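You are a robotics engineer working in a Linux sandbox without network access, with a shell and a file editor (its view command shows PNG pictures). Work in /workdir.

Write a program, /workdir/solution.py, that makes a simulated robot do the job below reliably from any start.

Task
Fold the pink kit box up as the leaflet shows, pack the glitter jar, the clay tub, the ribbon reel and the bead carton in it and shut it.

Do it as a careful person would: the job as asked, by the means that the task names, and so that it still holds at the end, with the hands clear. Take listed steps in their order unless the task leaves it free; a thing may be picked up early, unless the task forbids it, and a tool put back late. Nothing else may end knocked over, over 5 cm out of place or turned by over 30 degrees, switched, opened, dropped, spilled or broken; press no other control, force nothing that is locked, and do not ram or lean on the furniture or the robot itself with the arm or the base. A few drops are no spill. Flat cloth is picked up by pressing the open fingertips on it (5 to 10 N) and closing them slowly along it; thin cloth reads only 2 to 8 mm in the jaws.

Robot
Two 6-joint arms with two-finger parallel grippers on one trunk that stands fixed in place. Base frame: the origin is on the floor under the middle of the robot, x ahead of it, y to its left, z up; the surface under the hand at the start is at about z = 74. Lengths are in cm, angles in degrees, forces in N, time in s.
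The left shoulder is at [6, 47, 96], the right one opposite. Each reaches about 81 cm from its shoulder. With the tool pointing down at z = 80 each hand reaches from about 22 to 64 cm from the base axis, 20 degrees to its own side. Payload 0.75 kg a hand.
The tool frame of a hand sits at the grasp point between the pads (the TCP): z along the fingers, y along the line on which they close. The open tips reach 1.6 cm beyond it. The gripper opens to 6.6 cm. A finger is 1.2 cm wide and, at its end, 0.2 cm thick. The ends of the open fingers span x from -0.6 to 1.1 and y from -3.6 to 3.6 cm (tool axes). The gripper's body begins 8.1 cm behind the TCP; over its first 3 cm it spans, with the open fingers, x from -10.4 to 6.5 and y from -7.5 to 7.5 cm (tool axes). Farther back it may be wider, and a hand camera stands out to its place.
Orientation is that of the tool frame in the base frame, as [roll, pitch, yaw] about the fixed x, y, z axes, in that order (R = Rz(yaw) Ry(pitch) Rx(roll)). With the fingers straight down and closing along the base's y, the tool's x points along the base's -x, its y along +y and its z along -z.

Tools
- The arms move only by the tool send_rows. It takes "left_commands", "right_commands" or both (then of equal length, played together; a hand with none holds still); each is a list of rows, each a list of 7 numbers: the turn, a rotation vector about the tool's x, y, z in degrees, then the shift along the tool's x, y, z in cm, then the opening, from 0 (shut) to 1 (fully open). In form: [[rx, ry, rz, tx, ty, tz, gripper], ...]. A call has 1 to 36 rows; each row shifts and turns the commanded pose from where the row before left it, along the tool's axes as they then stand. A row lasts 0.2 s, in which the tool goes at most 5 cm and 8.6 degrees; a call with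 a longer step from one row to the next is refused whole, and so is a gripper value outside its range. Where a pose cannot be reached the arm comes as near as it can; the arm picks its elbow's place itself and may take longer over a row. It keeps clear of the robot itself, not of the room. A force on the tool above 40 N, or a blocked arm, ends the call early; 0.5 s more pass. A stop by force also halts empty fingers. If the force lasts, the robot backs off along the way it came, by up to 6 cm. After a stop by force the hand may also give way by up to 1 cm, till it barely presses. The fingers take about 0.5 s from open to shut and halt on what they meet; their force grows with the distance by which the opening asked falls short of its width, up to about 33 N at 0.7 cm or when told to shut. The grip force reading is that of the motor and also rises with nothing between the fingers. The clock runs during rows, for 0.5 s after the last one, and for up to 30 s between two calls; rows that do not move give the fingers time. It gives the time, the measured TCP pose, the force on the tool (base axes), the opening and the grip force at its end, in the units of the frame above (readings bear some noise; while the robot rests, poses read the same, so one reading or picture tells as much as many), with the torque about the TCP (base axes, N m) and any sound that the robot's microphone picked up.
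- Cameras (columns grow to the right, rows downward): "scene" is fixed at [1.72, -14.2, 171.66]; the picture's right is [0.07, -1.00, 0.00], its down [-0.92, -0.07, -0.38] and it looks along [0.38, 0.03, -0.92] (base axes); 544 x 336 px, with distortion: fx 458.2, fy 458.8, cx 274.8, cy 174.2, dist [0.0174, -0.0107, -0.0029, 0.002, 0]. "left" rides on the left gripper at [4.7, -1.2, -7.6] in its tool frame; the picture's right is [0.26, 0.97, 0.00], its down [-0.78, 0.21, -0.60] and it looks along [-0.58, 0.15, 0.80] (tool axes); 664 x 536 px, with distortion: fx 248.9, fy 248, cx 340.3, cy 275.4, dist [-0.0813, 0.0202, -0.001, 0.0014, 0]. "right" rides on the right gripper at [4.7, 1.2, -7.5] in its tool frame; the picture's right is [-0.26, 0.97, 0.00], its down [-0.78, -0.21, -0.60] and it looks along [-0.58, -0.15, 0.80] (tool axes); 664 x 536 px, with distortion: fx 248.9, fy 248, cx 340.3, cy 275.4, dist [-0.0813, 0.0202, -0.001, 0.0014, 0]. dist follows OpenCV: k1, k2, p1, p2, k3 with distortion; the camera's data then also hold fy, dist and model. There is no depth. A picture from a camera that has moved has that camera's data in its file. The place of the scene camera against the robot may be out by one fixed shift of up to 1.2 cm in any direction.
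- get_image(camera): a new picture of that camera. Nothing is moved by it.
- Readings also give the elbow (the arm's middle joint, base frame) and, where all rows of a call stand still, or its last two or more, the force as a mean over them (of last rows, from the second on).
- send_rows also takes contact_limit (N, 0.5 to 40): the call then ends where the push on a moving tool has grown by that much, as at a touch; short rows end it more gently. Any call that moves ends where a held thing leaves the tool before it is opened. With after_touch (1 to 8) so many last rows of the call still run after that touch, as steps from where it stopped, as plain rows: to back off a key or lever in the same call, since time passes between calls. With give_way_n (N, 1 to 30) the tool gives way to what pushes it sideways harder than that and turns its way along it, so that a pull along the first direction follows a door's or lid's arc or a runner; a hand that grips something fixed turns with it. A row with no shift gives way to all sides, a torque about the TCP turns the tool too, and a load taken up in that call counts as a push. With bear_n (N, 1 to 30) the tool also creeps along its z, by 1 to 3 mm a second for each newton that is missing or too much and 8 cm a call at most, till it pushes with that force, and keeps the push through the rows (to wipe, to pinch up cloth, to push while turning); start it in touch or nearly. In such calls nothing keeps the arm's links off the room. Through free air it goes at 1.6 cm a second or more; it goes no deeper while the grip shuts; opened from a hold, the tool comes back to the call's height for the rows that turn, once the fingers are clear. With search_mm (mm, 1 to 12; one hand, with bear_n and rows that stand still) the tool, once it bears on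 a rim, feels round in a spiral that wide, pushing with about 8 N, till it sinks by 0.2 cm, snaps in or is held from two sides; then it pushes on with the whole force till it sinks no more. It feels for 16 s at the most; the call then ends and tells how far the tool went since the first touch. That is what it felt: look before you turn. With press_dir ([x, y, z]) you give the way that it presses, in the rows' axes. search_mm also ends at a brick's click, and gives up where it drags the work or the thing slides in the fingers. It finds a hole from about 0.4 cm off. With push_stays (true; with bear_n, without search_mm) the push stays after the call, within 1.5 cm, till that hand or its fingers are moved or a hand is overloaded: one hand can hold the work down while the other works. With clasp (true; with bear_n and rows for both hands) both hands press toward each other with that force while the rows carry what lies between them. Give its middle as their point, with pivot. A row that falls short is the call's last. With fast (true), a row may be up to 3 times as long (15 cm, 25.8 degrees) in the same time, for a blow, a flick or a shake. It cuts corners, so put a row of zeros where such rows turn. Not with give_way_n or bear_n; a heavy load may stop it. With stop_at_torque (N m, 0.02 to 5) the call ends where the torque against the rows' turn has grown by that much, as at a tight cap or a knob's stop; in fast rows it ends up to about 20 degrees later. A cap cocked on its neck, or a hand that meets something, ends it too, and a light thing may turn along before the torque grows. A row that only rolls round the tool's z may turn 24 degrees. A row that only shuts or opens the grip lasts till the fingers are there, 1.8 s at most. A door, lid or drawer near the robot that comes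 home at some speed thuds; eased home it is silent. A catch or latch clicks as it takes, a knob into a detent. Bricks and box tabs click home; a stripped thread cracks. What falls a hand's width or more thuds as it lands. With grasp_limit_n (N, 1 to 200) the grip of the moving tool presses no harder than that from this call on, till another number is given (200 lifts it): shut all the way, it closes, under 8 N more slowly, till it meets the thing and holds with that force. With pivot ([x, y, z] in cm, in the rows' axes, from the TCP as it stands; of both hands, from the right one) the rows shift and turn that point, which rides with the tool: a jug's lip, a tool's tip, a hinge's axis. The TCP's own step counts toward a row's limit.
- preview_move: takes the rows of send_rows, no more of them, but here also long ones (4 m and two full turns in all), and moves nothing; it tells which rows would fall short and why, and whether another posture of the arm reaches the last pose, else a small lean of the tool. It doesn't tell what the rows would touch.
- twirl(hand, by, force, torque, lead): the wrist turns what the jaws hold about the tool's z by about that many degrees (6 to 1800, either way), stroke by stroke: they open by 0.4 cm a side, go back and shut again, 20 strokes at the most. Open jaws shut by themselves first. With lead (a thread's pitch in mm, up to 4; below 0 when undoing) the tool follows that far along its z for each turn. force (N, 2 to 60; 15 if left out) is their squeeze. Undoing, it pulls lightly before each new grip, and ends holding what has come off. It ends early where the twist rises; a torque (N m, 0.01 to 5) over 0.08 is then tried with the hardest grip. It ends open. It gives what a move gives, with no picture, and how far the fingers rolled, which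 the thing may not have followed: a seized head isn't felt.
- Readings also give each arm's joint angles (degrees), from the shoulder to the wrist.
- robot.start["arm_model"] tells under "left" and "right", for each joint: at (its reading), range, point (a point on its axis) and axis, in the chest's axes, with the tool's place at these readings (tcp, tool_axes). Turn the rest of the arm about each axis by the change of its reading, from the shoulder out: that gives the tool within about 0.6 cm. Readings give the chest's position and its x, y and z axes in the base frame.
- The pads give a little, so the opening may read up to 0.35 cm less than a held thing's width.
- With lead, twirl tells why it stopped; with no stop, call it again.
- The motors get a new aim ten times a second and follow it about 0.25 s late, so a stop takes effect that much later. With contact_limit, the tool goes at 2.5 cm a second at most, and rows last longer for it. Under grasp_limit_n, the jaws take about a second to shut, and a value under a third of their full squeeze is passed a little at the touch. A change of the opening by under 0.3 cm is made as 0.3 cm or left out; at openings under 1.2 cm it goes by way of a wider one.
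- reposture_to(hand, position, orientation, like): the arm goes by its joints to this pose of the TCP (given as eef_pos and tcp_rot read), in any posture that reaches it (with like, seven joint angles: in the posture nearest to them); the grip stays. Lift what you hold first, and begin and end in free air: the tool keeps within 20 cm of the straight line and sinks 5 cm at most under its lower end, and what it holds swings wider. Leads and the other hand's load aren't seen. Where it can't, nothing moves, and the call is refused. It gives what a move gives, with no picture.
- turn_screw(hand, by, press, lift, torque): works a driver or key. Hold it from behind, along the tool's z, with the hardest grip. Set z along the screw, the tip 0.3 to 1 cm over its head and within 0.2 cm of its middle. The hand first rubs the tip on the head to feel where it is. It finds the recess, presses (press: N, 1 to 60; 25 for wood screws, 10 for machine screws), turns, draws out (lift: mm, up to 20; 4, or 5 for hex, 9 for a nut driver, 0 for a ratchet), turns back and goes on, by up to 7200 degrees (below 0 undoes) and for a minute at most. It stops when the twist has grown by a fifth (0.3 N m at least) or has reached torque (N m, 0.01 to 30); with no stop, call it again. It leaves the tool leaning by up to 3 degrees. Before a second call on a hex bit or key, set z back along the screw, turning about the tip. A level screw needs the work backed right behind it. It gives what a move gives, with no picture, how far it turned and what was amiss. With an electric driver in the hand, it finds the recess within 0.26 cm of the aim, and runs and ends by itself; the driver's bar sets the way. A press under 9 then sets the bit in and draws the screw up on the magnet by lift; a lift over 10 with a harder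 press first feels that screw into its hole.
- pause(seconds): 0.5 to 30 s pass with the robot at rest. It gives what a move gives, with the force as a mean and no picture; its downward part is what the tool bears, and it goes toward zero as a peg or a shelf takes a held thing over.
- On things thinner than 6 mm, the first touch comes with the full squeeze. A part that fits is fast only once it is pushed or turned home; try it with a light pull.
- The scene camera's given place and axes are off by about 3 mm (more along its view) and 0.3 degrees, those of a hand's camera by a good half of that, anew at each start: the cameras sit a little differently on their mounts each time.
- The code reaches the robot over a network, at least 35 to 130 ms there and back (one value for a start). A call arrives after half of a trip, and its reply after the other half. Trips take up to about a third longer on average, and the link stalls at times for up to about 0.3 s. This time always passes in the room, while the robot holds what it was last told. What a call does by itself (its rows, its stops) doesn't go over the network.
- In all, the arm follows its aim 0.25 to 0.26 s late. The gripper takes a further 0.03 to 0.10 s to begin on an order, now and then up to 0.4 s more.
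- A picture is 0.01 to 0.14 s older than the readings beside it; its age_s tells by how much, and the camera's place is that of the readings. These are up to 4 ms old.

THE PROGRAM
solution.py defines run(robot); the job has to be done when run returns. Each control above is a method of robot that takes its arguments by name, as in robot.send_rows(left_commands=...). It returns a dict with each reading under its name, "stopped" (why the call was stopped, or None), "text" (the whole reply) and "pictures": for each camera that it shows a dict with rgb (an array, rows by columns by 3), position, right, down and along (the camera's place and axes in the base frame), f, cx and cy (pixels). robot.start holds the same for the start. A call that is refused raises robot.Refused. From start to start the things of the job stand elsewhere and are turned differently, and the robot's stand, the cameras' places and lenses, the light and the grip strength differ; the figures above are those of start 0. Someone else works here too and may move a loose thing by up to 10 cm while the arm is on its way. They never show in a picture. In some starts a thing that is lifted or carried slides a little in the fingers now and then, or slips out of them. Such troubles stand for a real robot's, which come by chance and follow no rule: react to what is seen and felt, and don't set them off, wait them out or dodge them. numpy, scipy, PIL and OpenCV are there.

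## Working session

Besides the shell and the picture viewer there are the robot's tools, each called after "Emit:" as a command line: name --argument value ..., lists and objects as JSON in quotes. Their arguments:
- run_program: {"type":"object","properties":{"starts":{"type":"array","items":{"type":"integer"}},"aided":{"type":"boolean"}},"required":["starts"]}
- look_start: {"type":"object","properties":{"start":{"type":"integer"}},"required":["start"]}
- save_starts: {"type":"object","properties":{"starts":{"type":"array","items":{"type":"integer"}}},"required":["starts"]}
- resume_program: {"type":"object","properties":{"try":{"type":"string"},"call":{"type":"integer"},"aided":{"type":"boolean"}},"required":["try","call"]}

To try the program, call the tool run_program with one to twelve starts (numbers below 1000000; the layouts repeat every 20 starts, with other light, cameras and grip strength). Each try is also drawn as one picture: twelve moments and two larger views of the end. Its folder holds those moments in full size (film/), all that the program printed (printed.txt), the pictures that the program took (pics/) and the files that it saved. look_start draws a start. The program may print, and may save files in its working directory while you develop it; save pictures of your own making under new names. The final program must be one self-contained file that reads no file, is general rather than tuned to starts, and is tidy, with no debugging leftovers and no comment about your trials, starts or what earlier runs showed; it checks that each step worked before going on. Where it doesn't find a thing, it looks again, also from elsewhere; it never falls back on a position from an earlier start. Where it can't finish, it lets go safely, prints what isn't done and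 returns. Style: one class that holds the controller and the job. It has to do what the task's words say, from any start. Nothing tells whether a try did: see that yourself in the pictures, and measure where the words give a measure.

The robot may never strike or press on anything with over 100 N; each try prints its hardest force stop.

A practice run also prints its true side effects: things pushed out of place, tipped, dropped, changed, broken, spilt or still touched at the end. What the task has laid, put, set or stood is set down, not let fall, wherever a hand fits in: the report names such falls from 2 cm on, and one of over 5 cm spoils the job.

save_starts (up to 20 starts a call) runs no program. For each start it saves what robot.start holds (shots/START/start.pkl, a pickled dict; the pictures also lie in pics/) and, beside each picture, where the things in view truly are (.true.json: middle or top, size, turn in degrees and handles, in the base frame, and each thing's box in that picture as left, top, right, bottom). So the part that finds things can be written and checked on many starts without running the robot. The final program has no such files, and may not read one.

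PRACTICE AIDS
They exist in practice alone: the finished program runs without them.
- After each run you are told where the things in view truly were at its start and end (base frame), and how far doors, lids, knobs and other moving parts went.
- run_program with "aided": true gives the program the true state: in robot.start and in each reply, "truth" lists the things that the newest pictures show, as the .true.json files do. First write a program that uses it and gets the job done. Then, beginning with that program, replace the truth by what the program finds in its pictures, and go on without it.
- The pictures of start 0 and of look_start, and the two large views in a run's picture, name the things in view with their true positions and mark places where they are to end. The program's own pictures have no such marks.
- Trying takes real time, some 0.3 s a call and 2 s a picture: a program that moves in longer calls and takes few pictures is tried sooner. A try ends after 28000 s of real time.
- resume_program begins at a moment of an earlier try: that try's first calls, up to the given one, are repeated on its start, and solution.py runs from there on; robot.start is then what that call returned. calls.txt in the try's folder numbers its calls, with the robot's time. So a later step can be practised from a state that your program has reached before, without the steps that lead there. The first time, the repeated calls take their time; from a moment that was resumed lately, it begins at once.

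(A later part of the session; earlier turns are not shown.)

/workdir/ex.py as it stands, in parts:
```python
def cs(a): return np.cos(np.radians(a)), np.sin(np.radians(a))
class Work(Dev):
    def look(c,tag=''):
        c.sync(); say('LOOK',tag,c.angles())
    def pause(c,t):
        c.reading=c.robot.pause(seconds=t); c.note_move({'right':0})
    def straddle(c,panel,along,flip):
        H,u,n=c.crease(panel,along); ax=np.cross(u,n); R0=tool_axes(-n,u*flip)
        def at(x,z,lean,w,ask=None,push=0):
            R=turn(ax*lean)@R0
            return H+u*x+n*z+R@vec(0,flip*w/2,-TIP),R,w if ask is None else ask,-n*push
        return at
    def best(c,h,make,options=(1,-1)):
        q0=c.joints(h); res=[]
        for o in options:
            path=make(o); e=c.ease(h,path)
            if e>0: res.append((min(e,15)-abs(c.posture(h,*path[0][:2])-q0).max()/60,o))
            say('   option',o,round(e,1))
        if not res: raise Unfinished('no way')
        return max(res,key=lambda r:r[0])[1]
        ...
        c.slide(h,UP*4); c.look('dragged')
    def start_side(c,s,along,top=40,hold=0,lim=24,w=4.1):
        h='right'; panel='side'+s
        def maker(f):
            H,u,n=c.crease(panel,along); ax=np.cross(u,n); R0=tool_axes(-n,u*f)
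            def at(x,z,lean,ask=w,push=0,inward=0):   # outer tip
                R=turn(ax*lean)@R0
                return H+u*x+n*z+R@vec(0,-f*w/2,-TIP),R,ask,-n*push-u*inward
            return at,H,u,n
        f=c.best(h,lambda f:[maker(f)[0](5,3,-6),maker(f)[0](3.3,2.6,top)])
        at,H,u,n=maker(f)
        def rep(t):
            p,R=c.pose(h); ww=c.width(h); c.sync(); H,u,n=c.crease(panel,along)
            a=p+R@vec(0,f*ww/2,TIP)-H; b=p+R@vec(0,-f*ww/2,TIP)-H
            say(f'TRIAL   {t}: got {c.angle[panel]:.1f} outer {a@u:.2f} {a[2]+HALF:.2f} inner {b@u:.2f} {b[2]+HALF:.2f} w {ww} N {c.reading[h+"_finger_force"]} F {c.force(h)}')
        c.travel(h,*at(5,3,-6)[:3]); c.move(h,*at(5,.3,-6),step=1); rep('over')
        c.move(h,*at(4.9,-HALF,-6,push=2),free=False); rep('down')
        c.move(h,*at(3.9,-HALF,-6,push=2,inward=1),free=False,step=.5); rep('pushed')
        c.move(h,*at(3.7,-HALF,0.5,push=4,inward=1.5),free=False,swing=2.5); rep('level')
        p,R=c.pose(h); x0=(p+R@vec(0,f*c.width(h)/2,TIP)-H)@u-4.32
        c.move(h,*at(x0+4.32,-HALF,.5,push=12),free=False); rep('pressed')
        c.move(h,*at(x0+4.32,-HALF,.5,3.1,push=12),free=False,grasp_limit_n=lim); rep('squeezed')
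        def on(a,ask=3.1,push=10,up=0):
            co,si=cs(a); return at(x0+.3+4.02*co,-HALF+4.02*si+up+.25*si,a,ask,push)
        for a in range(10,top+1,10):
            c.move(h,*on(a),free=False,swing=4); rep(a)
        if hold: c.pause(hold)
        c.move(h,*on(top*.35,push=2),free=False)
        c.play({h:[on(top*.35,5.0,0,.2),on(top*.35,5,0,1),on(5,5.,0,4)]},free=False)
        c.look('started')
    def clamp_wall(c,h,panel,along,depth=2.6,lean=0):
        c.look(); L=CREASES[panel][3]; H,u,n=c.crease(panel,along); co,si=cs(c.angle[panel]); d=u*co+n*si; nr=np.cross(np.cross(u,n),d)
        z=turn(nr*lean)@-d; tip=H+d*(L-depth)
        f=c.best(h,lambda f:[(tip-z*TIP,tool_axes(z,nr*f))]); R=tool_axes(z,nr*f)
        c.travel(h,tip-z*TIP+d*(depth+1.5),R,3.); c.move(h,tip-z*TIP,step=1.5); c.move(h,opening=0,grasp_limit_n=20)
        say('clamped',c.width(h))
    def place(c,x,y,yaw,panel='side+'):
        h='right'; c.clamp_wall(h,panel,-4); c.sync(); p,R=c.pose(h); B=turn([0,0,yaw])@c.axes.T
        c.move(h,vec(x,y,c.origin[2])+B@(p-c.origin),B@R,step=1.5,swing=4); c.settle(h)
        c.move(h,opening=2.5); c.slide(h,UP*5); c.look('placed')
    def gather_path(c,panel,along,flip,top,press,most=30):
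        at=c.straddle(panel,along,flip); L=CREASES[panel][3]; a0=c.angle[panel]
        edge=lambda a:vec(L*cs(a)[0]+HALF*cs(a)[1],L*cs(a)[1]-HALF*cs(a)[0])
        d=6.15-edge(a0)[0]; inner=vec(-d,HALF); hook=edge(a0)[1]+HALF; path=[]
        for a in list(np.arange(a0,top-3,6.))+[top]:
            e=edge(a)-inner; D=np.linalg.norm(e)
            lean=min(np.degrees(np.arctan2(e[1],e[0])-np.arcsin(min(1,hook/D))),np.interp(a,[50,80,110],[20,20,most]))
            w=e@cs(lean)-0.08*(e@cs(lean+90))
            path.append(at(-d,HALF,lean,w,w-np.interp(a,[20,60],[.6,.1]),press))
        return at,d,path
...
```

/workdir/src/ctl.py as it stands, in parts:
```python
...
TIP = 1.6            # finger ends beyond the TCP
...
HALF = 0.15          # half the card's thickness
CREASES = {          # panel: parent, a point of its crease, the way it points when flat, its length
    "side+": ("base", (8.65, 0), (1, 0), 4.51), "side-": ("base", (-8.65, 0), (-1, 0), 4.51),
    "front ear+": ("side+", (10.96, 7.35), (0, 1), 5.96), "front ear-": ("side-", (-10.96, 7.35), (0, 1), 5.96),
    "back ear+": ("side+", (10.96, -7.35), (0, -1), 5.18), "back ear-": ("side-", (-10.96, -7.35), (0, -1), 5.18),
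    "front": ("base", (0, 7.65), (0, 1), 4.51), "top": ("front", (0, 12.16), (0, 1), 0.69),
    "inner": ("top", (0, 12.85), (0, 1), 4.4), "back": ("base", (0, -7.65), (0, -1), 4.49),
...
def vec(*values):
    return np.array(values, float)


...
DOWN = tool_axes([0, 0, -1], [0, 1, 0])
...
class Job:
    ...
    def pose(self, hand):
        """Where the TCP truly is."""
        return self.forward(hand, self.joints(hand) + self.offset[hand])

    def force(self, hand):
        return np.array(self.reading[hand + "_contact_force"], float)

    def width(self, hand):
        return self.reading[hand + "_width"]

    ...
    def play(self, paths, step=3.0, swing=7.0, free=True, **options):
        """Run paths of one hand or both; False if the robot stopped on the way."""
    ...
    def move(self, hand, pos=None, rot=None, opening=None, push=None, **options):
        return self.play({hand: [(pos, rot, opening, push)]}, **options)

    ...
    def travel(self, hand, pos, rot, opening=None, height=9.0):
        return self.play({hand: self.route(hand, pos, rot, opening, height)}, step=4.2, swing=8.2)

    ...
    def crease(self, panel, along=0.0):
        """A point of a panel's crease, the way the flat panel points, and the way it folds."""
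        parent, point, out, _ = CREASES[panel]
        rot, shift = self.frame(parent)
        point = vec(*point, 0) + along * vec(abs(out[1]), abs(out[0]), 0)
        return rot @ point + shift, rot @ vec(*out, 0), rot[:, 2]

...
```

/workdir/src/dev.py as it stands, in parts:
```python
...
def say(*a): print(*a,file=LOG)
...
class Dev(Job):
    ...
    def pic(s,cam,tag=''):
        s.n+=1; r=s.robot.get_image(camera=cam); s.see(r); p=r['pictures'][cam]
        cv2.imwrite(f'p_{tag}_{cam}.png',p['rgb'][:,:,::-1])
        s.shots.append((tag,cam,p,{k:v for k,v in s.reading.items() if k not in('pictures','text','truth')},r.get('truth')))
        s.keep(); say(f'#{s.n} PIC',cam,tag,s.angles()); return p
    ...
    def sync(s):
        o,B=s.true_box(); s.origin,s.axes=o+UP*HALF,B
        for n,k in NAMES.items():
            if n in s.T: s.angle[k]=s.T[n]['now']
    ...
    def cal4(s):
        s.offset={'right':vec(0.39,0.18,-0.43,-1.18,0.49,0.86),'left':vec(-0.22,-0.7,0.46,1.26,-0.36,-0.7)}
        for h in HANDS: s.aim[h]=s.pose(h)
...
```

Emit:
run_program --starts '[4]' --aided true

```text
start 4: the program crashed; ended at 105 s after 69 calls; force stops 4, the hardest at 56 N; side effects: none; picture: runs/022_start4/film.png
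truly, at the start (base frame, cm): pink kit box middle [35.5, -13.9, 74.1], turned -180.0 degrees; glitter jar middle [39.1, 19.3, 76.5], turned -94.0 degrees; pink kit box inside top [35.5, -14.1, 74.3], turned -180.0 degrees; clay tub middle [38.5, 11.3, 76.4], turned -94.0 degrees; ribbon reel middle [29.1, 20.0, 75.9], turned -94.0 degrees; bead carton middle [28.5, 12.1, 76.0], turned -94.0 degrees; kit goods board middle [33.8, 15.7, 74.4], turned -94.0 degrees; pink kit box right side middle [24.6, -14.0, 74.1], turned to 0.0 degrees (shut 90.0, open 0.0); pink kit box right front ear middle [24.5, -3.8, 74.1], turned to -0.0 degrees (shut 90.0, open 0.0); pink kit box front wall middle [35.4, -4.0, 74.1], turned to -0.0 degrees (shut 90.0, open 0.0); pink kit box inner wall middle [35.4, 1.2, 74.1], turned to 0.0 degrees (shut 90.0, open 0.0); pink kit box wall top middle [35.4, -1.4, 74.1], turned to -0.0 degrees (shut 90.0, open 0.0); pink kit box right back ear middle [24.6, -23.8, 74.1], turned to 0.0 degrees (shut 90.0, open 0.0); pink kit box back wall middle [35.5, -23.8, 74.1], turned to -0.0 degrees (shut 90.0, open 0.0); pink kit box left side middle [46.4, -13.8, 74.1], turned to 0.0 degrees (shut 90.0, open 0.0); pink kit box left front ear middle [46.3, -3.6, 74.1], turned to -0.0 degrees (shut 90.0, open 0.0)
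truly, at the end (base frame, cm): pink kit box middle [41.2, -13.9, 74.2], turned 167.0 degrees; glitter jar middle [39.1, 19.3, 76.5], turned -94.0 degrees; pink kit box inside top [41.1, -14.1, 74.3], turned 167.0 degrees; clay tub middle [38.5, 11.3, 76.4], turned -94.0 degrees; ribbon reel middle [29.1, 20.0, 75.9], turned -94.0 degrees; bead carton middle [28.5, 12.1, 76.0], turned -94.0 degrees; pink kit box right side middle [30.6, -11.4, 74.6], turned to 10.2 degrees (shut 90.0, open 0.0); pink kit box right back ear middle [28.4, -21.1, 74.6], turned to 0.5 degrees (shut 90.0, open 0.0); pink kit box right front ear middle [32.9, -1.5, 74.5], turned to 0.0 degrees (shut 90.0, open 0.0); pink kit box back wall middle [38.9, -23.6, 74.2], turned to -0.0 degrees (shut 90.0, open 0.0); pink kit box front wall middle [43.4, -4.2, 74.2], turned to 0.2 degrees (shut 90.0, open 0.0); pink kit box wall top middle [44.0, -1.7, 74.2], turned to -0.1 degrees (shut 90.0, open 0.0); pink kit box inner wall middle [44.6, 0.8, 74.2], turned to -0.0 degrees (shut 90.0, open 0.0); pink kit box left side middle [50.7, -16.1, 76.1], turned to 58.7 degrees (shut 90.0, open 0.0); pink kit box lid middle [36.8, -32.7, 74.2], turned to -0.0 degrees (shut 90.0, open 0.0); pink kit box left back ear middle [48.5, -25.7, 76.1], turned to -0.6 degrees (shut 90.0, open 0.0)
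truly, parts that move: pink kit box right side turns from 90 (shut) to 0 (open) degrees: 0 at the start, 0 to 27.5 on the way, 10.2 at the end; pink kit box right front ear turns from 90 (shut) to 0 (open) degrees: -0 at the start, -0 to 1.1 on the way, 0 at the end; pink kit box front wall turns from 90 (shut) to 0 (open) degrees: -0 at the start, -0 to 1.1 on the way, 0.2 at the end; pink kit box inner wall turns from 90 (shut) to 0 (open) degrees: 0 at the start, 0 to 0 on the way, -0 at the end; pink kit box wall top turns from 90 (shut) to 0 (open) degrees: -0 at the start, -0.1 to -0 on the way, -0.1 at the end; pink kit box right back ear turns from 90 (shut) to 0 (open) degrees: 0 at the start, 0 to 0.5 on the way, 0.5 at the end; pink kit box back wall turns from 90 (shut) to 0 (open) degrees: -0 at the start, -0.4 to 1 on the way, -0 at the end; pink kit box left side turns from 90 (shut) to 0 (open) degrees: 0 at the start, 0 to 101.1 on the way, 58.7 at the end
Traceback (most recent call last):
  File "solution.py", line 344, in run
    try: exp(c)
         ~~~^^^
  File "solution.py", line 461, in exp
    c.overfold('right','side'+s,-1,144)
    ~~~~~~~~~~^^^^^^^^^^^^^^^^^^^^^^^^^
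  File "solution.py", line 447, in overfold
    flip=c.best(h,lambda f:c.over_path(panel,along,f,top,press)[2])
  File "solution.py", line 364, in best
    if not res: raise Unfinished('no way')
                ^^^^^^^^^^^^^^^^^^^^^^^^^^
<run_path>.Unfinished: no way
```

```bash
cd /workdir && ./lg 022 | grep "TRIAL\|LOOK\|stopped\|reach" | cut -c1-190
```

```text
LOOK | box [35.5 -13.9 74.1] yaw 0.0 tilt 0
TRIAL over: got 0.0 outer 4.84 0.25 inner 0.77 0.68 w 4.09 N 0.0 F [1. 0.8 1.3]
TRIAL down: got 0.0 outer 4.80 0.02 inner 0.76 0.43 w 4.06 N 0.1 F [1.3 -0.7 10.8]
TRIAL pushed: got -0.0 outer 4.39 0.04 inner 0.26 0.42 w 4.14 N 1.4 F [8.8 3.5 2.8]
TRIAL level: got 2.2 outer 4.27 0.30 inner 0.15 0.26 w 4.12 N 0.9 F [6. 1.3 7.8]
TRIAL pressed: got 1.3 outer 4.31 0.25 inner 0.17 0.23 w 4.14 N 1.1 F [-5.6 -5.5 21.2]
TRIAL squeezed: got 0.2 outer 4.32 0.02 inner 0.46 -0.02 w 3.86 N 19.8 F [2.2 0.1 18.4]
TRIAL 10: got 9.2 outer 4.34 0.68 inner 0.54 0.04 w 3.86 N 18.8 F [6.7 2.4 8. ]
TRIAL 20: got 18.6 outer 4.20 1.37 inner 0.56 0.09 w 3.86 N 19.5 F [7.2 3.1 6.1]
TRIAL 30: got 27.9 outer 4.11 2.03 inner 0.76 0.15 w 3.84 N 18.8 F [4.7 1.1 8.1]
TRIAL 40: got 37.1 outer 3.81 2.66 inner 0.83 0.25 w 3.84 N 18.1 F [4.6 0.4 11.7]
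LOOK started LS=12 LBE=-1 | box [34.0 -13.7 74.2] yaw 0.0 tilt 0
LOOK gathered LS=23 LBE=-1 | box [32.9 -13.8 74.2] yaw -3.0 tilt 0
#33 t=48.0 r at [39.78 -15.42 77.21] err [1.15 -0.32 0.58] [4.4 24.4 -2.7] F [-1.6 -1.4 4.9] w 4.31 10.9 ['stopped in row 3 (right hand): the force on the tool passed its limit at 40 N (the 
#34 t=49.4 r at [39.42 -14.97 77.94] err [1.1 0.11 2.32] [4. 15.4 -1.9] F [0.0 1.4 4.9] w 3.95 13.6 ["right hand out of reach approached as far as the arm can: row 4 (row 4: the arm would me
LOOK overfolded RS=1 FW=1 LS=59 LW=1 LBE=-1 | box [32.5 -13.9 74.2] yaw -2.0 tilt 0
LOOK RS=1 FW=1 LS=59 LW=1 LBE=-1 | box [32.5 -13.9 74.2] yaw -2.0 tilt 0
LOOK placed RS=1? LS=59 LW=1 LBE=-1 | box [39.5 -13.7 74.2] yaw -11.0 tilt 0
TRIAL over: got 1.2 outer 4.84 0.69 inner 0.78 1.13 w 4.09 N 0.1 F [0. 1.3 1.2]
TRIAL down: got 1.2 outer 4.91 -0.05 inner 0.84 0.38 w 4.09 N 0.0 F [-3.3 -6.8 8.6]
TRIAL pushed: got 1.2 outer 4.88 -0.04 inner 0.73 0.37 w 4.17 N 2.1 F [-8.6 -8. 12.5]
TRIAL level: got 0.0 outer 4.62 0.21 inner 0.59 0.24 w 4.03 N 0.1 F [-7.2 -5.2 13.9]
TRIAL pressed: got 0.0 outer 4.65 0.24 inner 0.59 0.23 w 4.06 N 0.1 F [-3.4 -2.7 21. ]
TRIAL squeezed: got 0.0 outer 3.62 0.26 inner 0.57 0.24 w 3.05 N 0.1 F [-2. -2.2 20.5]
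TRIAL 10: got 0.0 outer 3.57 0.76 inner 0.59 0.29 w 3.02 N 0.1 F [-2.9 0.2 16.3]
TRIAL 20: got 0.0 outer 3.41 1.22 inner 0.59 0.29 w 2.97 N 0.1 F [-3. -2.2 18.4]
TRIAL 30: got 0.0 outer 3.14 1.68 inner 0.56 0.33 w 2.91 N 0.0 F [-4.1 -0.1 18.2]
TRIAL 40: got 0.0 outer 2.84 2.10 inner 0.57 0.37 w 2.86 N 0.1 F [-4.6 0.2 20.1]
LOOK started LS=59 LW=1? LBE=-1? | box [40.3 -14.1 74.2] yaw -13.0 tilt 0
#67 t=102.4 r at [30.83 -13.08 76.76] err [-1.64 0.23 0.37] [-3.4 -3.6 1.2] F [2.2 1.7 4.8] w 5.57 0.0 ['stopped in row 3 (right hand): the force on the tool passed its limit at 40 N (the re
#68 t=103.7 r at [31.81 -13.31 76.64] err [-1.37 0.17 0.46] [-2.7 -4.5 3.9] F [0.9 0.9 6.8] w 3.98 0.0 ['stopped in row 3 (right hand): the force on the tool passed its limit at 40 N (the re
LOOK gathered RS=10 LS=59 LW=1? LBE=-1? | box [41.2 -13.9 74.2] yaw -13.0 tilt 0
```

```bash
cd /workdir && ./lg 022 16 36 | grep -v option | cut -c1-170
```

```text
#16 t=24.2 r at [45.43 -22.23 79.45] err [-0.3 0.27 -0.33] [-0.2 0.2 1. ] F [-2.6 -1.1 -0.5] w 4.96 0.1 ||LS=12 LBE=-1 | box [34.0 -13.7 74.2] yaw 0.0 tilt 0
LOOK started LS=12 LBE=-1 | box [34.0 -13.7 74.2] yaw 0.0 tilt 0
#17 t=26.0 r at [44.08 -14.65 80.79] err [-0.25 0.05 -0.29] [-0.2 0.2 0.6] F [-1.5 -2.1 1.6] w 6.55 0.1 ||LS=12 LBE=-1 | box [34.0 -13.7 74.2] yaw 0.0 tilt 0
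#18 t=27.4 r at [44.23 -14.51 76.47] err [-0.09 0.19 0.19] [0.2 -0.3 0.4] F [1.7 0.6 1.4] w 6.55 0.0 ||LS=12 LBE=-1 | box [34.0 -13.7 74.2] yaw 0.0 tilt 0
#19 t=28.4 r at [44.14 -14.62 75.73] err [-0.19 0.08 0.01] [-0.7 -0.1 -0.2] F [-9.7 -8.6 23.9] w 6.44 0.1 ||LS=12 LBE=-1 | box [34.0 -13.7 74.2] yaw 0.0 tilt 0
#20 t=29.5 r at [44.21 -14.66 75.74] err [0.18 0.04 -0.01] [-0.1 -0.2 0. ] F [6.1 4.3 16.7] w 6.05 9.4 ||LS=12 LBE=-1 | box [34.2 -13.7 74.1] yaw 0.0 tilt 0
#21 t=31.2 r at [43.61 -14.78 76.36] err [0.05 -0.08 -0.03] [0.5 0.6 -0.7] F [6.7 2.2 15.0] w 5.85 9.3 ||LS=29 LBE=-1 | box [34.0 -13.7 74.1] yaw -1.0 tilt 0
#22 t=32.9 r at [43.03 -14.9 76.73] err [0.04 -0.2 -0.01] [0.7 1.4 -1.5] F [6.7 3.4 15.5] w 5.57 8.9 ||LS=41 LBE=-1 | box [33.7 -13.7 74.1] yaw -2.0 tilt 0
#23 t=34.6 r at [42.84 -15. 76.71] err [0.28 -0.3 0.12] [1.4 0.9 -1.6] F [9.5 3.6 16.3] w 5.43 8.7 ||LS=40 LBE=-1 | box [33.5 -13.8 74.1] yaw -2.0 tilt 0
#24 t=36.3 r at [42.42 -15.2 76.75] err [0.43 -0.5 0.33] [1.3 0.8 -2.7] F [6.6 1.4 18.7] w 5.24 9.0 ||LS=40 LBE=-1 | box [33.0 -13.8 74.1] yaw -3.0 tilt 0
#25 t=38.0 r at [42.1 -15.17 76.93] err [0.77 -0.47 0.63] [1.6 0.6 -2.6] F [9.1 4.3 19.7] w 5.12 9.5 ||LS=48 LBE=-1 | box [33.0 -13.8 74.1] yaw -3.0 tilt 0
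#26 t=38.8 r at [42.01 -15.17 76.99] err [0.97 -0.47 0.79] [1.4 0.8 -2.6] F [1.4 -2.6 37.2] w 5.07 8.0 ||LS=51 LBE=-1 | box [33.0 -13.8 74.1] yaw -3.0 tilt 0
#27 t=40.6 r at [43.72 -14.48 81.11] err [-0.28 0.22 -0.42] [-0.7 -0. 0.7] F [0.5 0.2 -2.4] w 6.41 0.1 ||LS=23 LBE=-1 | box [32.9 -13.8 74.2] yaw -3.0 tilt 0
LOOK gathered LS=23 LBE=-1 | box [32.9 -13.8 74.2] yaw -3.0 tilt 0
#28 t=41.8 r at [42.89 -15. 81.47] err [-0.11 0.33 0.22] [-0.1 -0.2 0.7] F [0.4 0.7 1.3] w 6.41 0.0 ||LS=23 LBE=-1 | box [32.9 -13.8 74.2] yaw -3.0 tilt 0
#29 t=43.2 r at [42.84 -15.39 76.31] err [-0.16 -0.05 -0.14] [-0.2 -0.2 0.3] F [0.6 0.7 2.5] w 6.41 0.1 ||LS=23 LBE=-1 | box [32.9 -13.8 74.2] yaw -3.0 tilt 0
#30 t=44.2 r at [42.82 -15.42 75.87] err [-0.18 -0.09 -0.03] [-0.5 0.4 0.3] F [-6.4 -7.3 21.2] w 6.44 1.6 ||LS=23 LBE=-1 | box [32.9 -13.8 74.1] yaw -3.0 tilt 0
#31 t=45.6 r at [41.82 -15.47 76.76] err [0.05 -0.21 -0.03] [0.9 1.3 -1.9] F [7.4 4.4 10.5] w 5.57 0.0 ||LS=51 LBE=-1 | box [33.0 -13.7 74.1] yaw -3.0 tilt 0
#32 t=47.0 r at [40.18 -15.47 77.28] err [0.03 -0.29 0.05] [2.7 1.8 -3.3] F [4.1 2.7 20.4] w 4.68 0.1 ||LS=81 LBE=-1 | box [32.6 -13.7 74.1] yaw -3.0 tilt 0
#33 t=48.0 r at [39.78 -15.42 77.21] err [1.15 -0.32 0.58] [4.4 24.4 -2.7] F [-1.6 -1.4 4.9] w 4.31 10.9 ['stopped in row 3 (right hand): the force on the tool passed its
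#34 t=49.4 r at [39.42 -14.97 77.94] err [1.1 0.11 2.32] [4. 15.4 -1.9] F [0.0 1.4 4.9] w 3.95 13.6 ["right hand out of reach approached as far as the arm can: row 4 (row
#35 t=60.0 r at [39.39 -15.07 77.86] err [-0.04 -0.09 -0.08] [0. 0.4 -0.4] F [-0.7 -0.5 1.0] w 3.95 14.0 ||RS=3 FW=1 BW=1 LS=101 LW=1 LBE=-1 | box [32.9 -13.4 74.6] yaw -
#36 t=62.5 r at [42.35 -15.87 80.8 ] err [-0.4 -0.55 -0.73] [-0.8 0.5 -0.2] F [0.4 1.3 -2.8] w 6.41 0.1 ||RS=1 FW=1 LS=59 LW=1 LBE=-1 | box [32.5 -13.9 74.2] yaw -2.0 til
LOOK overfolded RS=1 FW=1 LS=59 LW=1 LBE=-1 | box [32.5 -13.9 74.2] yaw -2.0 tilt 0
LOOK RS=1 FW=1 LS=59 LW=1 LBE=-1 | box [32.5 -13.9 74.2] yaw -2.0 tilt 0
```

```bash
cd /workdir && python3 - <<'E'
s=open('ex.py').read()
a=s.index('    def start_side'); b=s.index('    def clamp_wall')
s=s[:a]+'''    def start_side(c,s,along,top=44,hold=3,lim=22):
        h='right'; panel='side'+s
        f=c.best(h,lambda f:[c.straddle(panel,along,f)(-.65,3,-3,5.9),c.straddle(panel,along,f)(.3,0,top,4)])
        at=c.straddle(panel,along,f); H,u,n=c.crease(panel,along)
        def rep(t):
            p,R=c.pose(h); ww=c.width(h); c.sync(); H,u,n=c.crease(panel,along)
            a=p+R@vec(0,f*ww/2,TIP)-H; b=p+R@vec(0,-f*ww/2,TIP)-H
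            say(f'TRIAL   {t}: got {c.angle[panel]:.1f} outer {a@u:.2f} {a[2]+HALF:.2f} inner {b@u:.2f} {b[2]+HALF:.2f} w {ww} N {c.reading[h+"_finger_force"]} F {c.force(h)}')
        c.travel(h,*at(-.65,3,-3,5.9)[:3]); c.move(h,*at(-.65,.7,-3,5.9),step=1)
        c.move(h,*at(-.65,HALF,-3,5.9,push=8),free=False); rep('down')
        c.move(h,*at(.3,.05,-3,4.,3.1,push=8),free=False,grasp_limit_n=lim); rep('shut')
        if c.width(h)>3.95: c.move(h,*at(.3,.05,-3,4.,3.1,push=8),free=False); rep('shut2')
        x0=(c.pose(h)[0]-H)@u-2.0
        c.move(h,*at(x0,-HALF,0,4.,3.1,push=12),free=False); rep('level')
        on=lambda a,ask=3.1,push=10,up=0:at(x0+.3*cs(a)[1],-HALF+up+.3*cs(a)[1],a,4.,ask,push)
        for a in range(11,top+1,11):
            c.move(h,*on(a),free=False,swing=4); rep(a)
        if hold: c.pause(hold)
        c.move(h,*on(top*.45,push=2),free=False)
        c.play({h:[on(top*.45,5.0,0,.2),on(top*.45,5,0,1),on(8,5.,0,4)]},free=False)
        c.look('started')
    def fold_path(c,panel,along,flip,top,press,most=38):
        at=c.straddle(panel,along,flip); L=CREASES[panel][3]; a0=c.angle[panel]
        edge=lambda a:vec(L*cs(a)[0]+HALF*cs(a)[1],L*cs(a)[1]-HALF*cs(a)[0])
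        d=min(6.05-edge(a0)[0],4.); inner=vec(-d,HALF); hook=edge(a0)[1]+HALF; path=[]; free=None; lean=-3
        for a in list(np.arange(a0,top-3,6.))+[top]:
            e=edge(a)-inner
            if free is None and a-lean>58: free=(a,lean)
            if free is None: lean=np.degrees(np.arctan2(e[1],e[0])-np.arcsin(min(1,hook/np.linalg.norm(e))))
            else: lean=np.interp(a,[free[0],max(free[0]+1,115)],[free[1],32])
            if lean>most or (a>112 and d<3): break
            if a-90<lean-4.5: w=e@cs(lean)-0.08*(e@cs(lean+90))
            else:
                nrm=vec(cs(a)[1],-cs(a)[0]); w=(HALF-inner@nrm)/(vec(*cs(lean))@nrm)
            path.append(at(-d,HALF,lean,w,w-np.interp(a,[20,60],[.5,.15]),press)); got=a
        return at,d,path,got
    def fold(c,h,panel,along,top,press=16,lim=12,hold=10):
        flip=c.best(h,lambda f:c.fold_path(panel,along,f,top,press)[2])
        at,d,path,got=c.fold_path(panel,along,flip,top,press); say('TRIAL fold from',c.angle[panel],'to',got,'d',d)
        c.travel(h,*at(-d,5.5,-3,6.6)[:3]); c.move(h,*at(-d,.7,-3,6.6),step=1.2)
        c.move(h,*at(-d,HALF,-3,6.6,push=press),free=False,step=.3)
        c.play({h:path[:1]},free=False,grasp_limit_n=lim,step=.1)
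        for k in range(1,len(path),4): c.play({h:path[k:k+4]},free=False)
        c.pause(hold if got==top else 3)
        back=path[::-1][:int(len(path)*.6):2]
        c.play({h:[(p,R,w+.3,f*.6) for p,R,w,f in back]+[at(-d,HALF,10,6.5,push=3),at(-d,1,8,6.5),at(-d,5.5,3,6.5)]},free=False)
        c.look('folded'); return got==top
'''+s[b:s.index('    def gather_path')]
open('ex.py','w').write(s)
E
cat > e.py <<'E'
def exp(c):
    c.cal4(); c.move('left',[30,25,95],DOWN); c.move('right',[25,-48,100],DOWN); c.pic('scene','s'); c.look()
    for s,al in (('+',-8.6),('-',8.6)):
        c.start_side(s,al)
        for k in range(4):
            if c.fold('right','side'+s,-1,144): break
        if s=='+': c.place(39.5,-14,-10)
    c.travel('right',vec(25,-48,100),DOWN); c.pic('scene','e')
E
./mk && python3 dry.py 4 80;
```

```text
dry ok
```

Emit:
run_program --starts '[4]' --aided true

```text
start 4: the program crashed; ended at 81 s after 47 calls; force stops 0; side effects: none; picture: runs/023_start4/film.png
truly, at the start (base frame, cm): pink kit box middle [35.5, -13.9, 74.1], turned -180.0 degrees; glitter jar middle [39.1, 19.3, 76.5], turned -94.0 degrees; pink kit box inside top [35.5, -14.1, 74.3], turned -180.0 degrees; clay tub middle [38.5, 11.3, 76.4], turned -94.0 degrees; ribbon reel middle [29.1, 20.0, 75.9], turned -94.0 degrees; bead carton middle [28.5, 12.1, 76.0], turned -94.0 degrees; kit goods board middle [33.8, 15.7, 74.4], turned -94.0 degrees; pink kit box right side middle [24.6, -14.0, 74.1], turned to 0.0 degrees (shut 90.0, open 0.0); pink kit box right front ear middle [24.5, -3.8, 74.1], turned to -0.0 degrees (shut 90.0, open 0.0); pink kit box front wall middle [35.4, -4.0, 74.1], turned to -0.0 degrees (shut 90.0, open 0.0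); pink kit box inner wall middle [35.4, 1.2, 74.1], turned to 0.0 degrees (shut 90.0, open 0.0); pink kit box wall top middle [35.4, -1.4, 74.1], turned to -0.0 degrees (shut 90.0, open 0.0); pink kit box right back ear middle [24.6, -23.8, 74.1], turned to 0.0 degrees (shut 90.0, open 0.0); pink kit box back wall middle [35.5, -23.8, 74.1], turned to -0.0 degrees (shut 90.0, open 0.0); pink kit box left side middle [46.4, -13.8, 74.1], turned to 0.0 degrees (shut 90.0, open 0.0); pink kit box left front ear middle [46.3, -3.6, 74.1], turned to -0.0 degrees (shut 90.0, open 0.0)
truly, at the end (base frame, cm): pink kit box middle [33.4, -13.9, 74.2], turned 178.0 degrees; glitter jar middle [39.1, 19.3, 76.5], turned -94.0 degrees; pink kit box inside top [33.4, -14.1, 74.3], turned 178.0 degrees; clay tub middle [38.5, 11.3, 76.4], turned -94.0 degrees; ribbon reel middle [29.1, 20.0, 75.9], turned -94.0 degrees; bead carton middle [28.5, 12.1, 76.0], turned -94.0 degrees; pink kit box left side middle [44.3, -14.3, 74.2], turned to 0.0 degrees (shut 90.0, open 0.0); pink kit box left back ear middle [44.0, -24.1, 74.2], turned to 0.0 degrees (shut 90.0, open 0.0); pink kit box left front ear middle [44.7, -4.1, 74.2], turned to 0.2 degrees (shut 90.0, open 0.0); pink kit box back wall middle [33.1, -23.8, 74.1], turned to -0.0 degrees (shut 90.0, open 0.0); pink kit box front wall middle [33.8, -4.0, 74.2], turned to 0.1 degrees (shut 90.0, open 0.0); pink kit box wall top middle [33.9, -1.4, 74.2], turned to -0.0 degrees (shut 90.0, open 0.0); pink kit box left lid wing middle [42.6, -33.8, 74.2], turned to 0.0 degrees (shut 90.0, open 0.0); pink kit box inner wall middle [33.9, 1.2, 74.2], turned to -0.0 degrees (shut 90.0, open 0.0); leaflet middle [65.4, -17.8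, 87.3], turned -89.0 degrees; pink kit box lid middle [32.7, -33.2, 74.1], turned to 0.0 degrees (shut 90.0, open 0.0)
truly, parts that move: pink kit box right side turns from 90 (shut) to 0 (open) degrees: 0 at the start, 0 to 0 on the way, 0 at the end; pink kit box right front ear turns from 90 (shut) to 0 (open) degrees: -0 at the start, -0 to -0 on the way, -0 at the end; pink kit box front wall turns from 90 (shut) to 0 (open) degrees: -0 at the start, -0 to 0.1 on the way, 0.1 at the end; pink kit box inner wall turns from 90 (shut) to 0 (open) degrees: 0 at the start, 0 to 0 on the way, -0 at the end; pink kit box wall top turns from 90 (shut) to 0 (open) degrees: -0 at the start, -0 to -0 on the way, -0 at the end; pink kit box right back ear turns from 90 (shut) to 0 (open) degrees: 0 at the start, 0 to 0 on the way, 0 at the end; pink kit box back wall turns from 90 (shut) to 0 (open) degrees: -0 at the start, -0 to -0 on the way, -0 at the end; pink kit box left side turns from 90 (shut) to 0 (open) degrees: 0 at the start, 0 to 3 on the way, 0 at the end
Traceback (most recent call last):
  File "solution.py", line 344, in run
    try: exp(c)
         ~~~^^^
  File "solution.py", line 437, in exp
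    if s=='+': c.place(39.5,-14,-10)
               ~~~~~~~^^^^^^^^^^^^^^
  File "solution.py", line 428, in place
    h='right'; c.clamp_wall(h,panel,-4); c.sync(); p,R=c.pose(h); B=turn([0,0,yaw])@c.axes.T
               ~~~~~~~~~~~~^^^^^^^^^^^^
  File "solution.py", line 424, in clamp_wall
    f=c.best(h,lambda f:[(tip-z*TIP,tool_axes(z,nr*f))]); R=tool_axes(z,nr*f)
  File "solution.py", line 364, in best
    if not res: raise Unfinished('no way')
                ^^^^^^^^^^^^^^^^^^^^^^^^^^
<run_path>.Unfinished: no way
```

```bash
cd /workdir && ./lg 023 | grep "TRIAL\|LOOK\|stopped\|reach" | cut -c1-190
```

```text
LOOK | box [35.5 -13.9 74.1] yaw 0.0 tilt 0
TRIAL down: got -0.0 outer 5.02 -0.00 inner -0.85 0.30 w 5.88 N 0.1 F [-2.3 -2.7 13.5]
TRIAL shut: got 1.5 outer 4.28 0.10 inner 0.76 0.28 w 3.53 N 13.0 F [-4.3 -5. 13.7]
TRIAL level: got 3.0 outer 4.31 0.32 inner 0.87 0.31 w 3.44 N 9.9 F [4.1 1.1 14.6]
TRIAL 11: got 0.0 outer 3.97 0.89 inner 0.92 0.32 w 3.11 N 0.1 F [3.7 1.5 12.4]
TRIAL 22: got 0.0 outer 3.82 1.44 inner 0.98 0.33 w 3.05 N 0.1 F [5.1 1.7 9.4]
TRIAL 33: got 0.0 outer 3.65 2.05 inner 1.10 0.44 w 3.02 N 0.1 F [6.2 2.5 5.8]
TRIAL 44: got 0.0 outer 3.28 2.52 inner 1.08 0.49 w 3.0 N 0.1 F [3.2 2.5 14.2]
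LOOK started | box [34.7 -13.8 74.1] yaw 0.0 tilt 0
TRIAL fold from 0.0 to 48.0 d 1.54
LOOK folded | box [34.6 -13.8 74.2] yaw 0.0 tilt 0
TRIAL fold from 0.0 to 48.0 d 1.54
LOOK folded | box [34.2 -13.9 74.2] yaw 0.0 tilt 0
TRIAL fold from 0.0 to 48.0 d 1.54
LOOK folded | box [33.9 -13.9 74.2] yaw -1.0 tilt 0
TRIAL fold from 0.0 to 48.0 d 1.54
LOOK folded | box [33.4 -13.9 74.2] yaw -2.0 tilt 0
LOOK | box [33.4 -13.9 74.2] yaw -2.0 tilt 0
```

```bash
cd /workdir && python3 - <<'E'
s=open('ex.py').read()
a=s.index('    def start_side'); b=s.index('    def fold_path')
s=s[:a]+'''    def start_side(c,s,along,top=44,hold=3,lim=22,w=4.0,dx=0,dt=0,only=False):
        h='right'; panel='side'+s
        f=c.best(h,lambda f:[c.straddle(panel,along,f)(-.65,3,-3,5.9),c.straddle(panel,along,f)(.3,0,top,4)])
        at=c.straddle(panel,along,f); H,u,n=c.crease(panel,along)
        def out(x,z,lean,w,ask=None,push=0,inward=0):
            lean+=dt; p,R,ask,F=at(x-w*cs(lean)[0],z-w*cs(lean)[1],lean,w,ask,push); return p,R,ask,F-u*inward
        tip=lambda:(c.pose(h)[0]+c.pose(h)[1]@vec(0,f*c.width(h)/2,TIP)-H)@u
        def rep(t):
            p,R=c.pose(h); ww=c.width(h); c.sync(); H,u,n=c.crease(panel,along)
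            a=p+R@vec(0,f*ww/2,TIP)-H; b=p+R@vec(0,-f*ww/2,TIP)-H
            say(f'TRIAL   {t}: got {c.angle[panel]:.1f} outer {a@u:.2f} {a[2]+HALF:.2f} inner {b@u:.2f} {b[2]+HALF:.2f} w {ww} N {c.reading[h+"_finger_force"]} F {c.force(h)}')
        x=4.95+dx
        c.travel(h,*out(x,2,-3,5.6)[:3],height=2); c.move(h,*out(x,.4,-3,5.6),step=1)
        c.move(h,*out(x,-HALF,-2.6,5.6,push=8),free=False); rep('down'); x=tip()
        c.move(h,*out(x,-HALF,-3,4.9,4.3,push=8),free=False,grasp_limit_n=5); rep('drawn'); x=tip()
        c.move(h,*out(x,-HALF,-7,c.width(h),c.width(h),push=5,inward=1.5),free=False); rep('tilted')
        c.move(h,*out(x,-HALF,-7,w,push=5,inward=1.5),free=False,grasp_limit_n=lim); rep('set'); x=tip()
        c.move(h,*out(x,-HALF,.7,w,push=12,inward=2),free=False,swing=3); rep('level'); x=tip()
        c.move(h,*out(x,-HALF,.7,3.9,3.1,push=12),free=False); rep('squeezed')
        if only:
            c.move(h,*out(x,-HALF,0,4.,4.2),free=False); c.move(h,*out(x,1.5,0,4.2),free=False); c.look(); return
        x0=tip()-4.0
        on=lambda a,ask=3.1,push=10,up=0:at(x0+.3*cs(a)[1],-HALF+up+.3*cs(a)[1],a,4.,ask,push)
        for a in range(11,top+1,11):
            c.move(h,*on(a),free=False,swing=4); rep(a)
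        if hold: c.pause(hold)
        c.move(h,*on(top*.45,push=2),free=False)
        c.play({h:[on(top*.45,5.0,0,.2),on(top*.45,5,0,1),on(8,5.,0,4)]},free=False)
        c.look('started')
'''+s[b:]
open('ex.py','w').write(s)
E
cat > e.py <<'E'
def exp(c):
    c.cal4(); c.move('left',[30,25,95],DOWN); c.move('right',[25,-48,100],DOWN); c.pic('scene','s'); c.look()
    for w,dx,dt,al in ((4.0,0,0,-8.8),(3.9,.25,0,-9.5),(4.1,-.25,0,-8.8),(4.0,0,.7,-9.5),(4.0,0,-.7,-8.8),(3.8,0,0,-9)):
        say('TRIAL',w,dx,dt); c.start_side('+',al,w=w,dx=dx,dt=dt,only=True)
E
./mk && python3 dry.py 4 0;
```

```text
dry ok
```

Emit:
run_program --starts '[4]' --aided true

```text
start 4: the program ran to its end; ended at 71 s after 63 calls; force stops 0; side effects: none; picture: runs/024_start4/film.png
truly, at the start (base frame, cm): pink kit box middle [35.5, -13.9, 74.1], turned -180.0 degrees; glitter jar middle [39.1, 19.3, 76.5], turned -94.0 degrees; pink kit box inside top [35.5, -14.1, 74.3], turned -180.0 degrees; clay tub middle [38.5, 11.3, 76.4], turned -94.0 degrees; ribbon reel middle [29.1, 20.0, 75.9], turned -94.0 degrees; bead carton middle [28.5, 12.1, 76.0], turned -94.0 degrees; kit goods board middle [33.8, 15.7, 74.4], turned -94.0 degrees; pink kit box right side middle [24.6, -14.0, 74.1], turned to 0.0 degrees (shut 90.0, open 0.0); pink kit box right front ear middle [24.5, -3.8, 74.1], turned to -0.0 degrees (shut 90.0, open 0.0); pink kit box front wall middle [35.4, -4.0, 74.1], turned to -0.0 degrees (shut 90.0, open 0.0); pink kit box inner wall middle [35.4, 1.2, 74.1], turned to 0.0 degrees (shut 90.0, open 0.0); pink kit box wall top middle [35.4, -1.4, 74.1], turned to -0.0 degrees (shut 90.0, open 0.0); pink kit box right back ear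 middle [24.6, -23.8, 74.1], turned to 0.0 degrees (shut 90.0, open 0.0); pink kit box back wall middle [35.5, -23.8, 74.1], turned to -0.0 degrees (shut 90.0, open 0.0); pink kit box left side middle [46.4, -13.8, 74.1], turned to 0.0 degrees (shut 90.0, open 0.0); pink kit box left front ear middle [46.3, -3.6, 74.1], turned to -0.0 degrees (shut 90.0, open 0.0)
truly, at the end (base frame, cm): pink kit box middle [34.0, -13.6, 74.2], turned 179.0 degrees; glitter jar middle [39.1, 19.3, 76.5], turned -94.0 degrees; pink kit box inside top [34.0, -13.7, 74.3], turned 179.0 degrees; clay tub middle [38.5, 11.3, 76.4], turned -94.0 degrees; ribbon reel middle [29.1, 20.0, 75.9], turned -94.0 degrees; bead carton middle [28.5, 12.1, 76.0], turned -94.0 degrees; pink kit box left back ear middle [44.8, -23.5, 74.2], turned to 0.0 degrees (shut 90.0, open 0.0); pink kit box left side middle [45.0, -13.7, 74.2], turned to 0.0 degrees (shut 90.0, open 0.0); pink kit box left lid wing middle [43.7, -33.3, 74.2], turned to 0.0 degrees (shut 90.0, open 0.0); pink kit box back wall middle [33.9, -23.5, 74.2], turned to 0.0 degrees (shut 90.0, open 0.0); pink kit box lid middle [33.8, -32.9, 74.2], turned to -0.0 degrees (shut 90.0, open 0.0); pink kit box left front ear middle [45.1, -3.5, 74.2], turned to 0.0 degrees (shut 90.0, open 0.0); leaflet middle [65.4, -17.8, 87.3], turned -89.0 degrees; pink kit box right back ear middle [23.0, -23.3, 74.2], turned to 0.0 degrees (shut 90.0, open 0.0); pink kit box front wall middle [34.2, -3.6, 74.2], turned to -0.0 degrees (shut 90.0, open 0.0); pink kit box lid flap middle [33.7, -41.8, 74.1], turned to 0.0 degrees (shut 90.0, open 0.0)
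truly, parts that move: pink kit box right side turns from 90 (shut) to 0 (open) degrees: 0 at the start, 0 to 0 on the way, 0 at the end; pink kit box right front ear turns from 90 (shut) to 0 (open) degrees: -0 at the start, -0 to -0 on the way, -0 at the end; pink kit box front wall turns from 90 (shut) to 0 (open) degrees: -0 at the start, -0 to -0 on the way, -0 at the end; pink kit box inner wall turns from 90 (shut) to 0 (open) degrees: 0 at the start, 0 to 0 on the way, 0 at the end; pink kit box wall top turns from 90 (shut) to 0 (open) degrees: -0 at the start, -0 to -0 on the way, -0 at the end; pink kit box right back ear turns from 90 (shut) to 0 (open) degrees: 0 at the start, 0 to 0 on the way, 0 at the end; pink kit box back wall turns from 90 (shut) to 0 (open) degrees: -0 at the start, -0 to -0 on the way, 0 at the end; pink kit box left side turns from 90 (shut) to 0 (open) degrees: 0 at the start, -0.1 to 0.5 on the way, 0 at the end
```

```bash
cd /workdir && ./lg 024 | grep "TRIAL\|stopped\|reach" | cut -c6-100
```

```text
 4.0 0 0
 down: got 0.0 outer 4.97 0.01 inner -0.68 0.28 w 5.66 N 1.7 F [0.9 -1.2 16. ]
 drawn: got 0.4 outer 4.25 0.04 inner -0.39 0.30 w 4.65 N 3.9 F [-4.5 -2.7 8.3]
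 tilted: got -0.0 outer 4.34 0.03 inner -0.13 0.56 w 4.51 N 1.2 F [-3. -2.8 3.5]
 set: got -0.0 outer 4.46 0.05 inner 0.54 0.57 w 3.95 N 0.1 F [-6.8 -5.6 8.9]
 level: got 0.0 outer 4.36 0.01 inner 0.41 -0.00 w 3.95 N 0.1 F [8.2 1.7 9. ]
 squeezed: got 0.4 outer 4.38 0.03 inner 0.52 -0.01 w 3.86 N 17.5 F [3.1 1.6 12.3]
 3.9 0.25 0
 down: got 0.4 outer 5.25 0.03 inner -0.37 0.29 w 5.63 N 1.8 F [0.8 0.6 15.7]
 drawn: got 0.4 outer 4.30 0.01 inner -0.20 0.29 w 4.51 N 2.7 F [-2.3 -1. 12.2]
 tilted: got 0.4 outer 4.32 0.03 inner -0.10 0.56 w 4.45 N 0.9 F [-2.1 -1.6 4.6]
 set: got 0.4 outer 4.36 0.03 inner 0.50 0.54 w 3.89 N 0.0 F [-6.6 -4.4 8.8]
 level: got 0.1 outer 4.38 0.33 inner 0.46 0.31 w 3.92 N 0.0 F [5. 1. 13.3]
 squeezed: got 0.1 outer 3.68 0.27 inner 0.49 0.25 w 3.19 N 3.1 F [-6.8 -3.7 23.8]
 4.1 -0.25 0
 down: got 0.0 outer 4.68 -0.01 inner -0.94 0.27 w 5.63 N 2.0 F [1. 0.2 19.1]
 drawn: got 0.1 outer 4.27 0.01 inner -0.40 0.29 w 4.68 N 5.6 F [-7.5 -3.7 16.6]
 tilted: got 0.0 outer 4.34 0.05 inner -0.16 0.58 w 4.54 N 0.8 F [-0.8 -0.4 7.2]
 set: got -0.1 outer 4.38 0.02 inner 0.38 0.53 w 4.03 N 0.0 F [-5. -4.4 11.2]
 level: got 0.0 outer 4.30 0.01 inner 0.27 -0.01 w 4.03 N 0.1 F [5.9 2.5 11.7]
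 squeezed: got 0.3 outer 4.25 0.04 inner 0.39 0.00 w 3.86 N 19.4 F [2.5 1.6 13.4]
 4.0 0 0.7
 down: got 0.3 outer 4.76 0.08 inner -0.80 0.30 w 5.57 N 0.7 F [-0.6 -1.8 14.6]
 drawn: got 0.1 outer 4.42 0.02 inner -0.72 0.28 w 5.15 N 4.6 F [-7.9 -3.8 14.5]
 tilted: got 0.0 outer 4.38 0.04 inner -0.66 0.57 w 5.07 N 1.1 F [-1.3 -1.6 5.5]
 set: got -0.0 outer 4.30 0.03 inner 0.41 0.52 w 3.92 N 0.1 F [-8.6 -5.9 12. ]
 level: got 0.0 outer 4.30 0.05 inner 0.35 0.01 w 3.95 N 0.0 F [8.2 3.5 5.7]
 squeezed: got 0.5 outer 4.39 0.08 inner 0.53 -0.00 w 3.86 N 17.0 F [4.6 1.9 6.5]
 4.0 0 -0.7
 down: got 0.0 outer 4.83 -0.00 inner -0.65 0.32 w 5.49 N 0.0 F [-0.5 -0.7 16. ]
 drawn: got 0.0 outer 4.21 0.02 inner -0.29 0.30 w 4.51 N 2.2 F [-2.9 -2.6 11.6]
 tilted: got 0.1 outer 4.28 0.04 inner -0.21 0.67 w 4.54 N 0.1 F [-2.2 -2.3 7.7]
 set: got 0.0 outer 4.46 0.02 inner 0.50 0.58 w 4.0 N 0.1 F [-5.2 -4. 10.7]
 level: got 0.0 outer 4.47 0.01 inner 0.38 0.05 w 4.09 N 1.7 F [8. 3.6 5.7]
 squeezed: got 0.2 outer 4.34 0.02 inner 0.48 0.03 w 3.86 N 19.1 F [-2. 0.6 6.8]
 3.8 0 0
 down: got 0.2 outer 4.69 -0.01 inner -0.73 0.29 w 5.43 N 0.0 F [-9.9 -6.6 18.6]
 drawn: got 0.2 outer 4.39 -0.01 inner -0.65 0.27 w 5.04 N 4.6 F [-5.7 -4.1 15.5]
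 tilted: got 0.2 outer 4.46 0.01 inner -0.40 0.60 w 4.9 N 0.1 F [-3.6 -3.8 11. ]
 set: got 0.1 outer 4.39 0.01 inner 0.73 0.50 w 3.7 N 0.0 F [-7.8 -5.5 14.7]
 level: got 0.1 outer 4.36 0.30 inner 0.58 0.30 w 3.78 N 0.0 F [7.2 1.2 8.3]
 squeezed: got 0.0 outer 3.74 0.28 inner 0.63 0.27 w 3.11 N 1.7 F [-4.3 -4.4 24.9]
```

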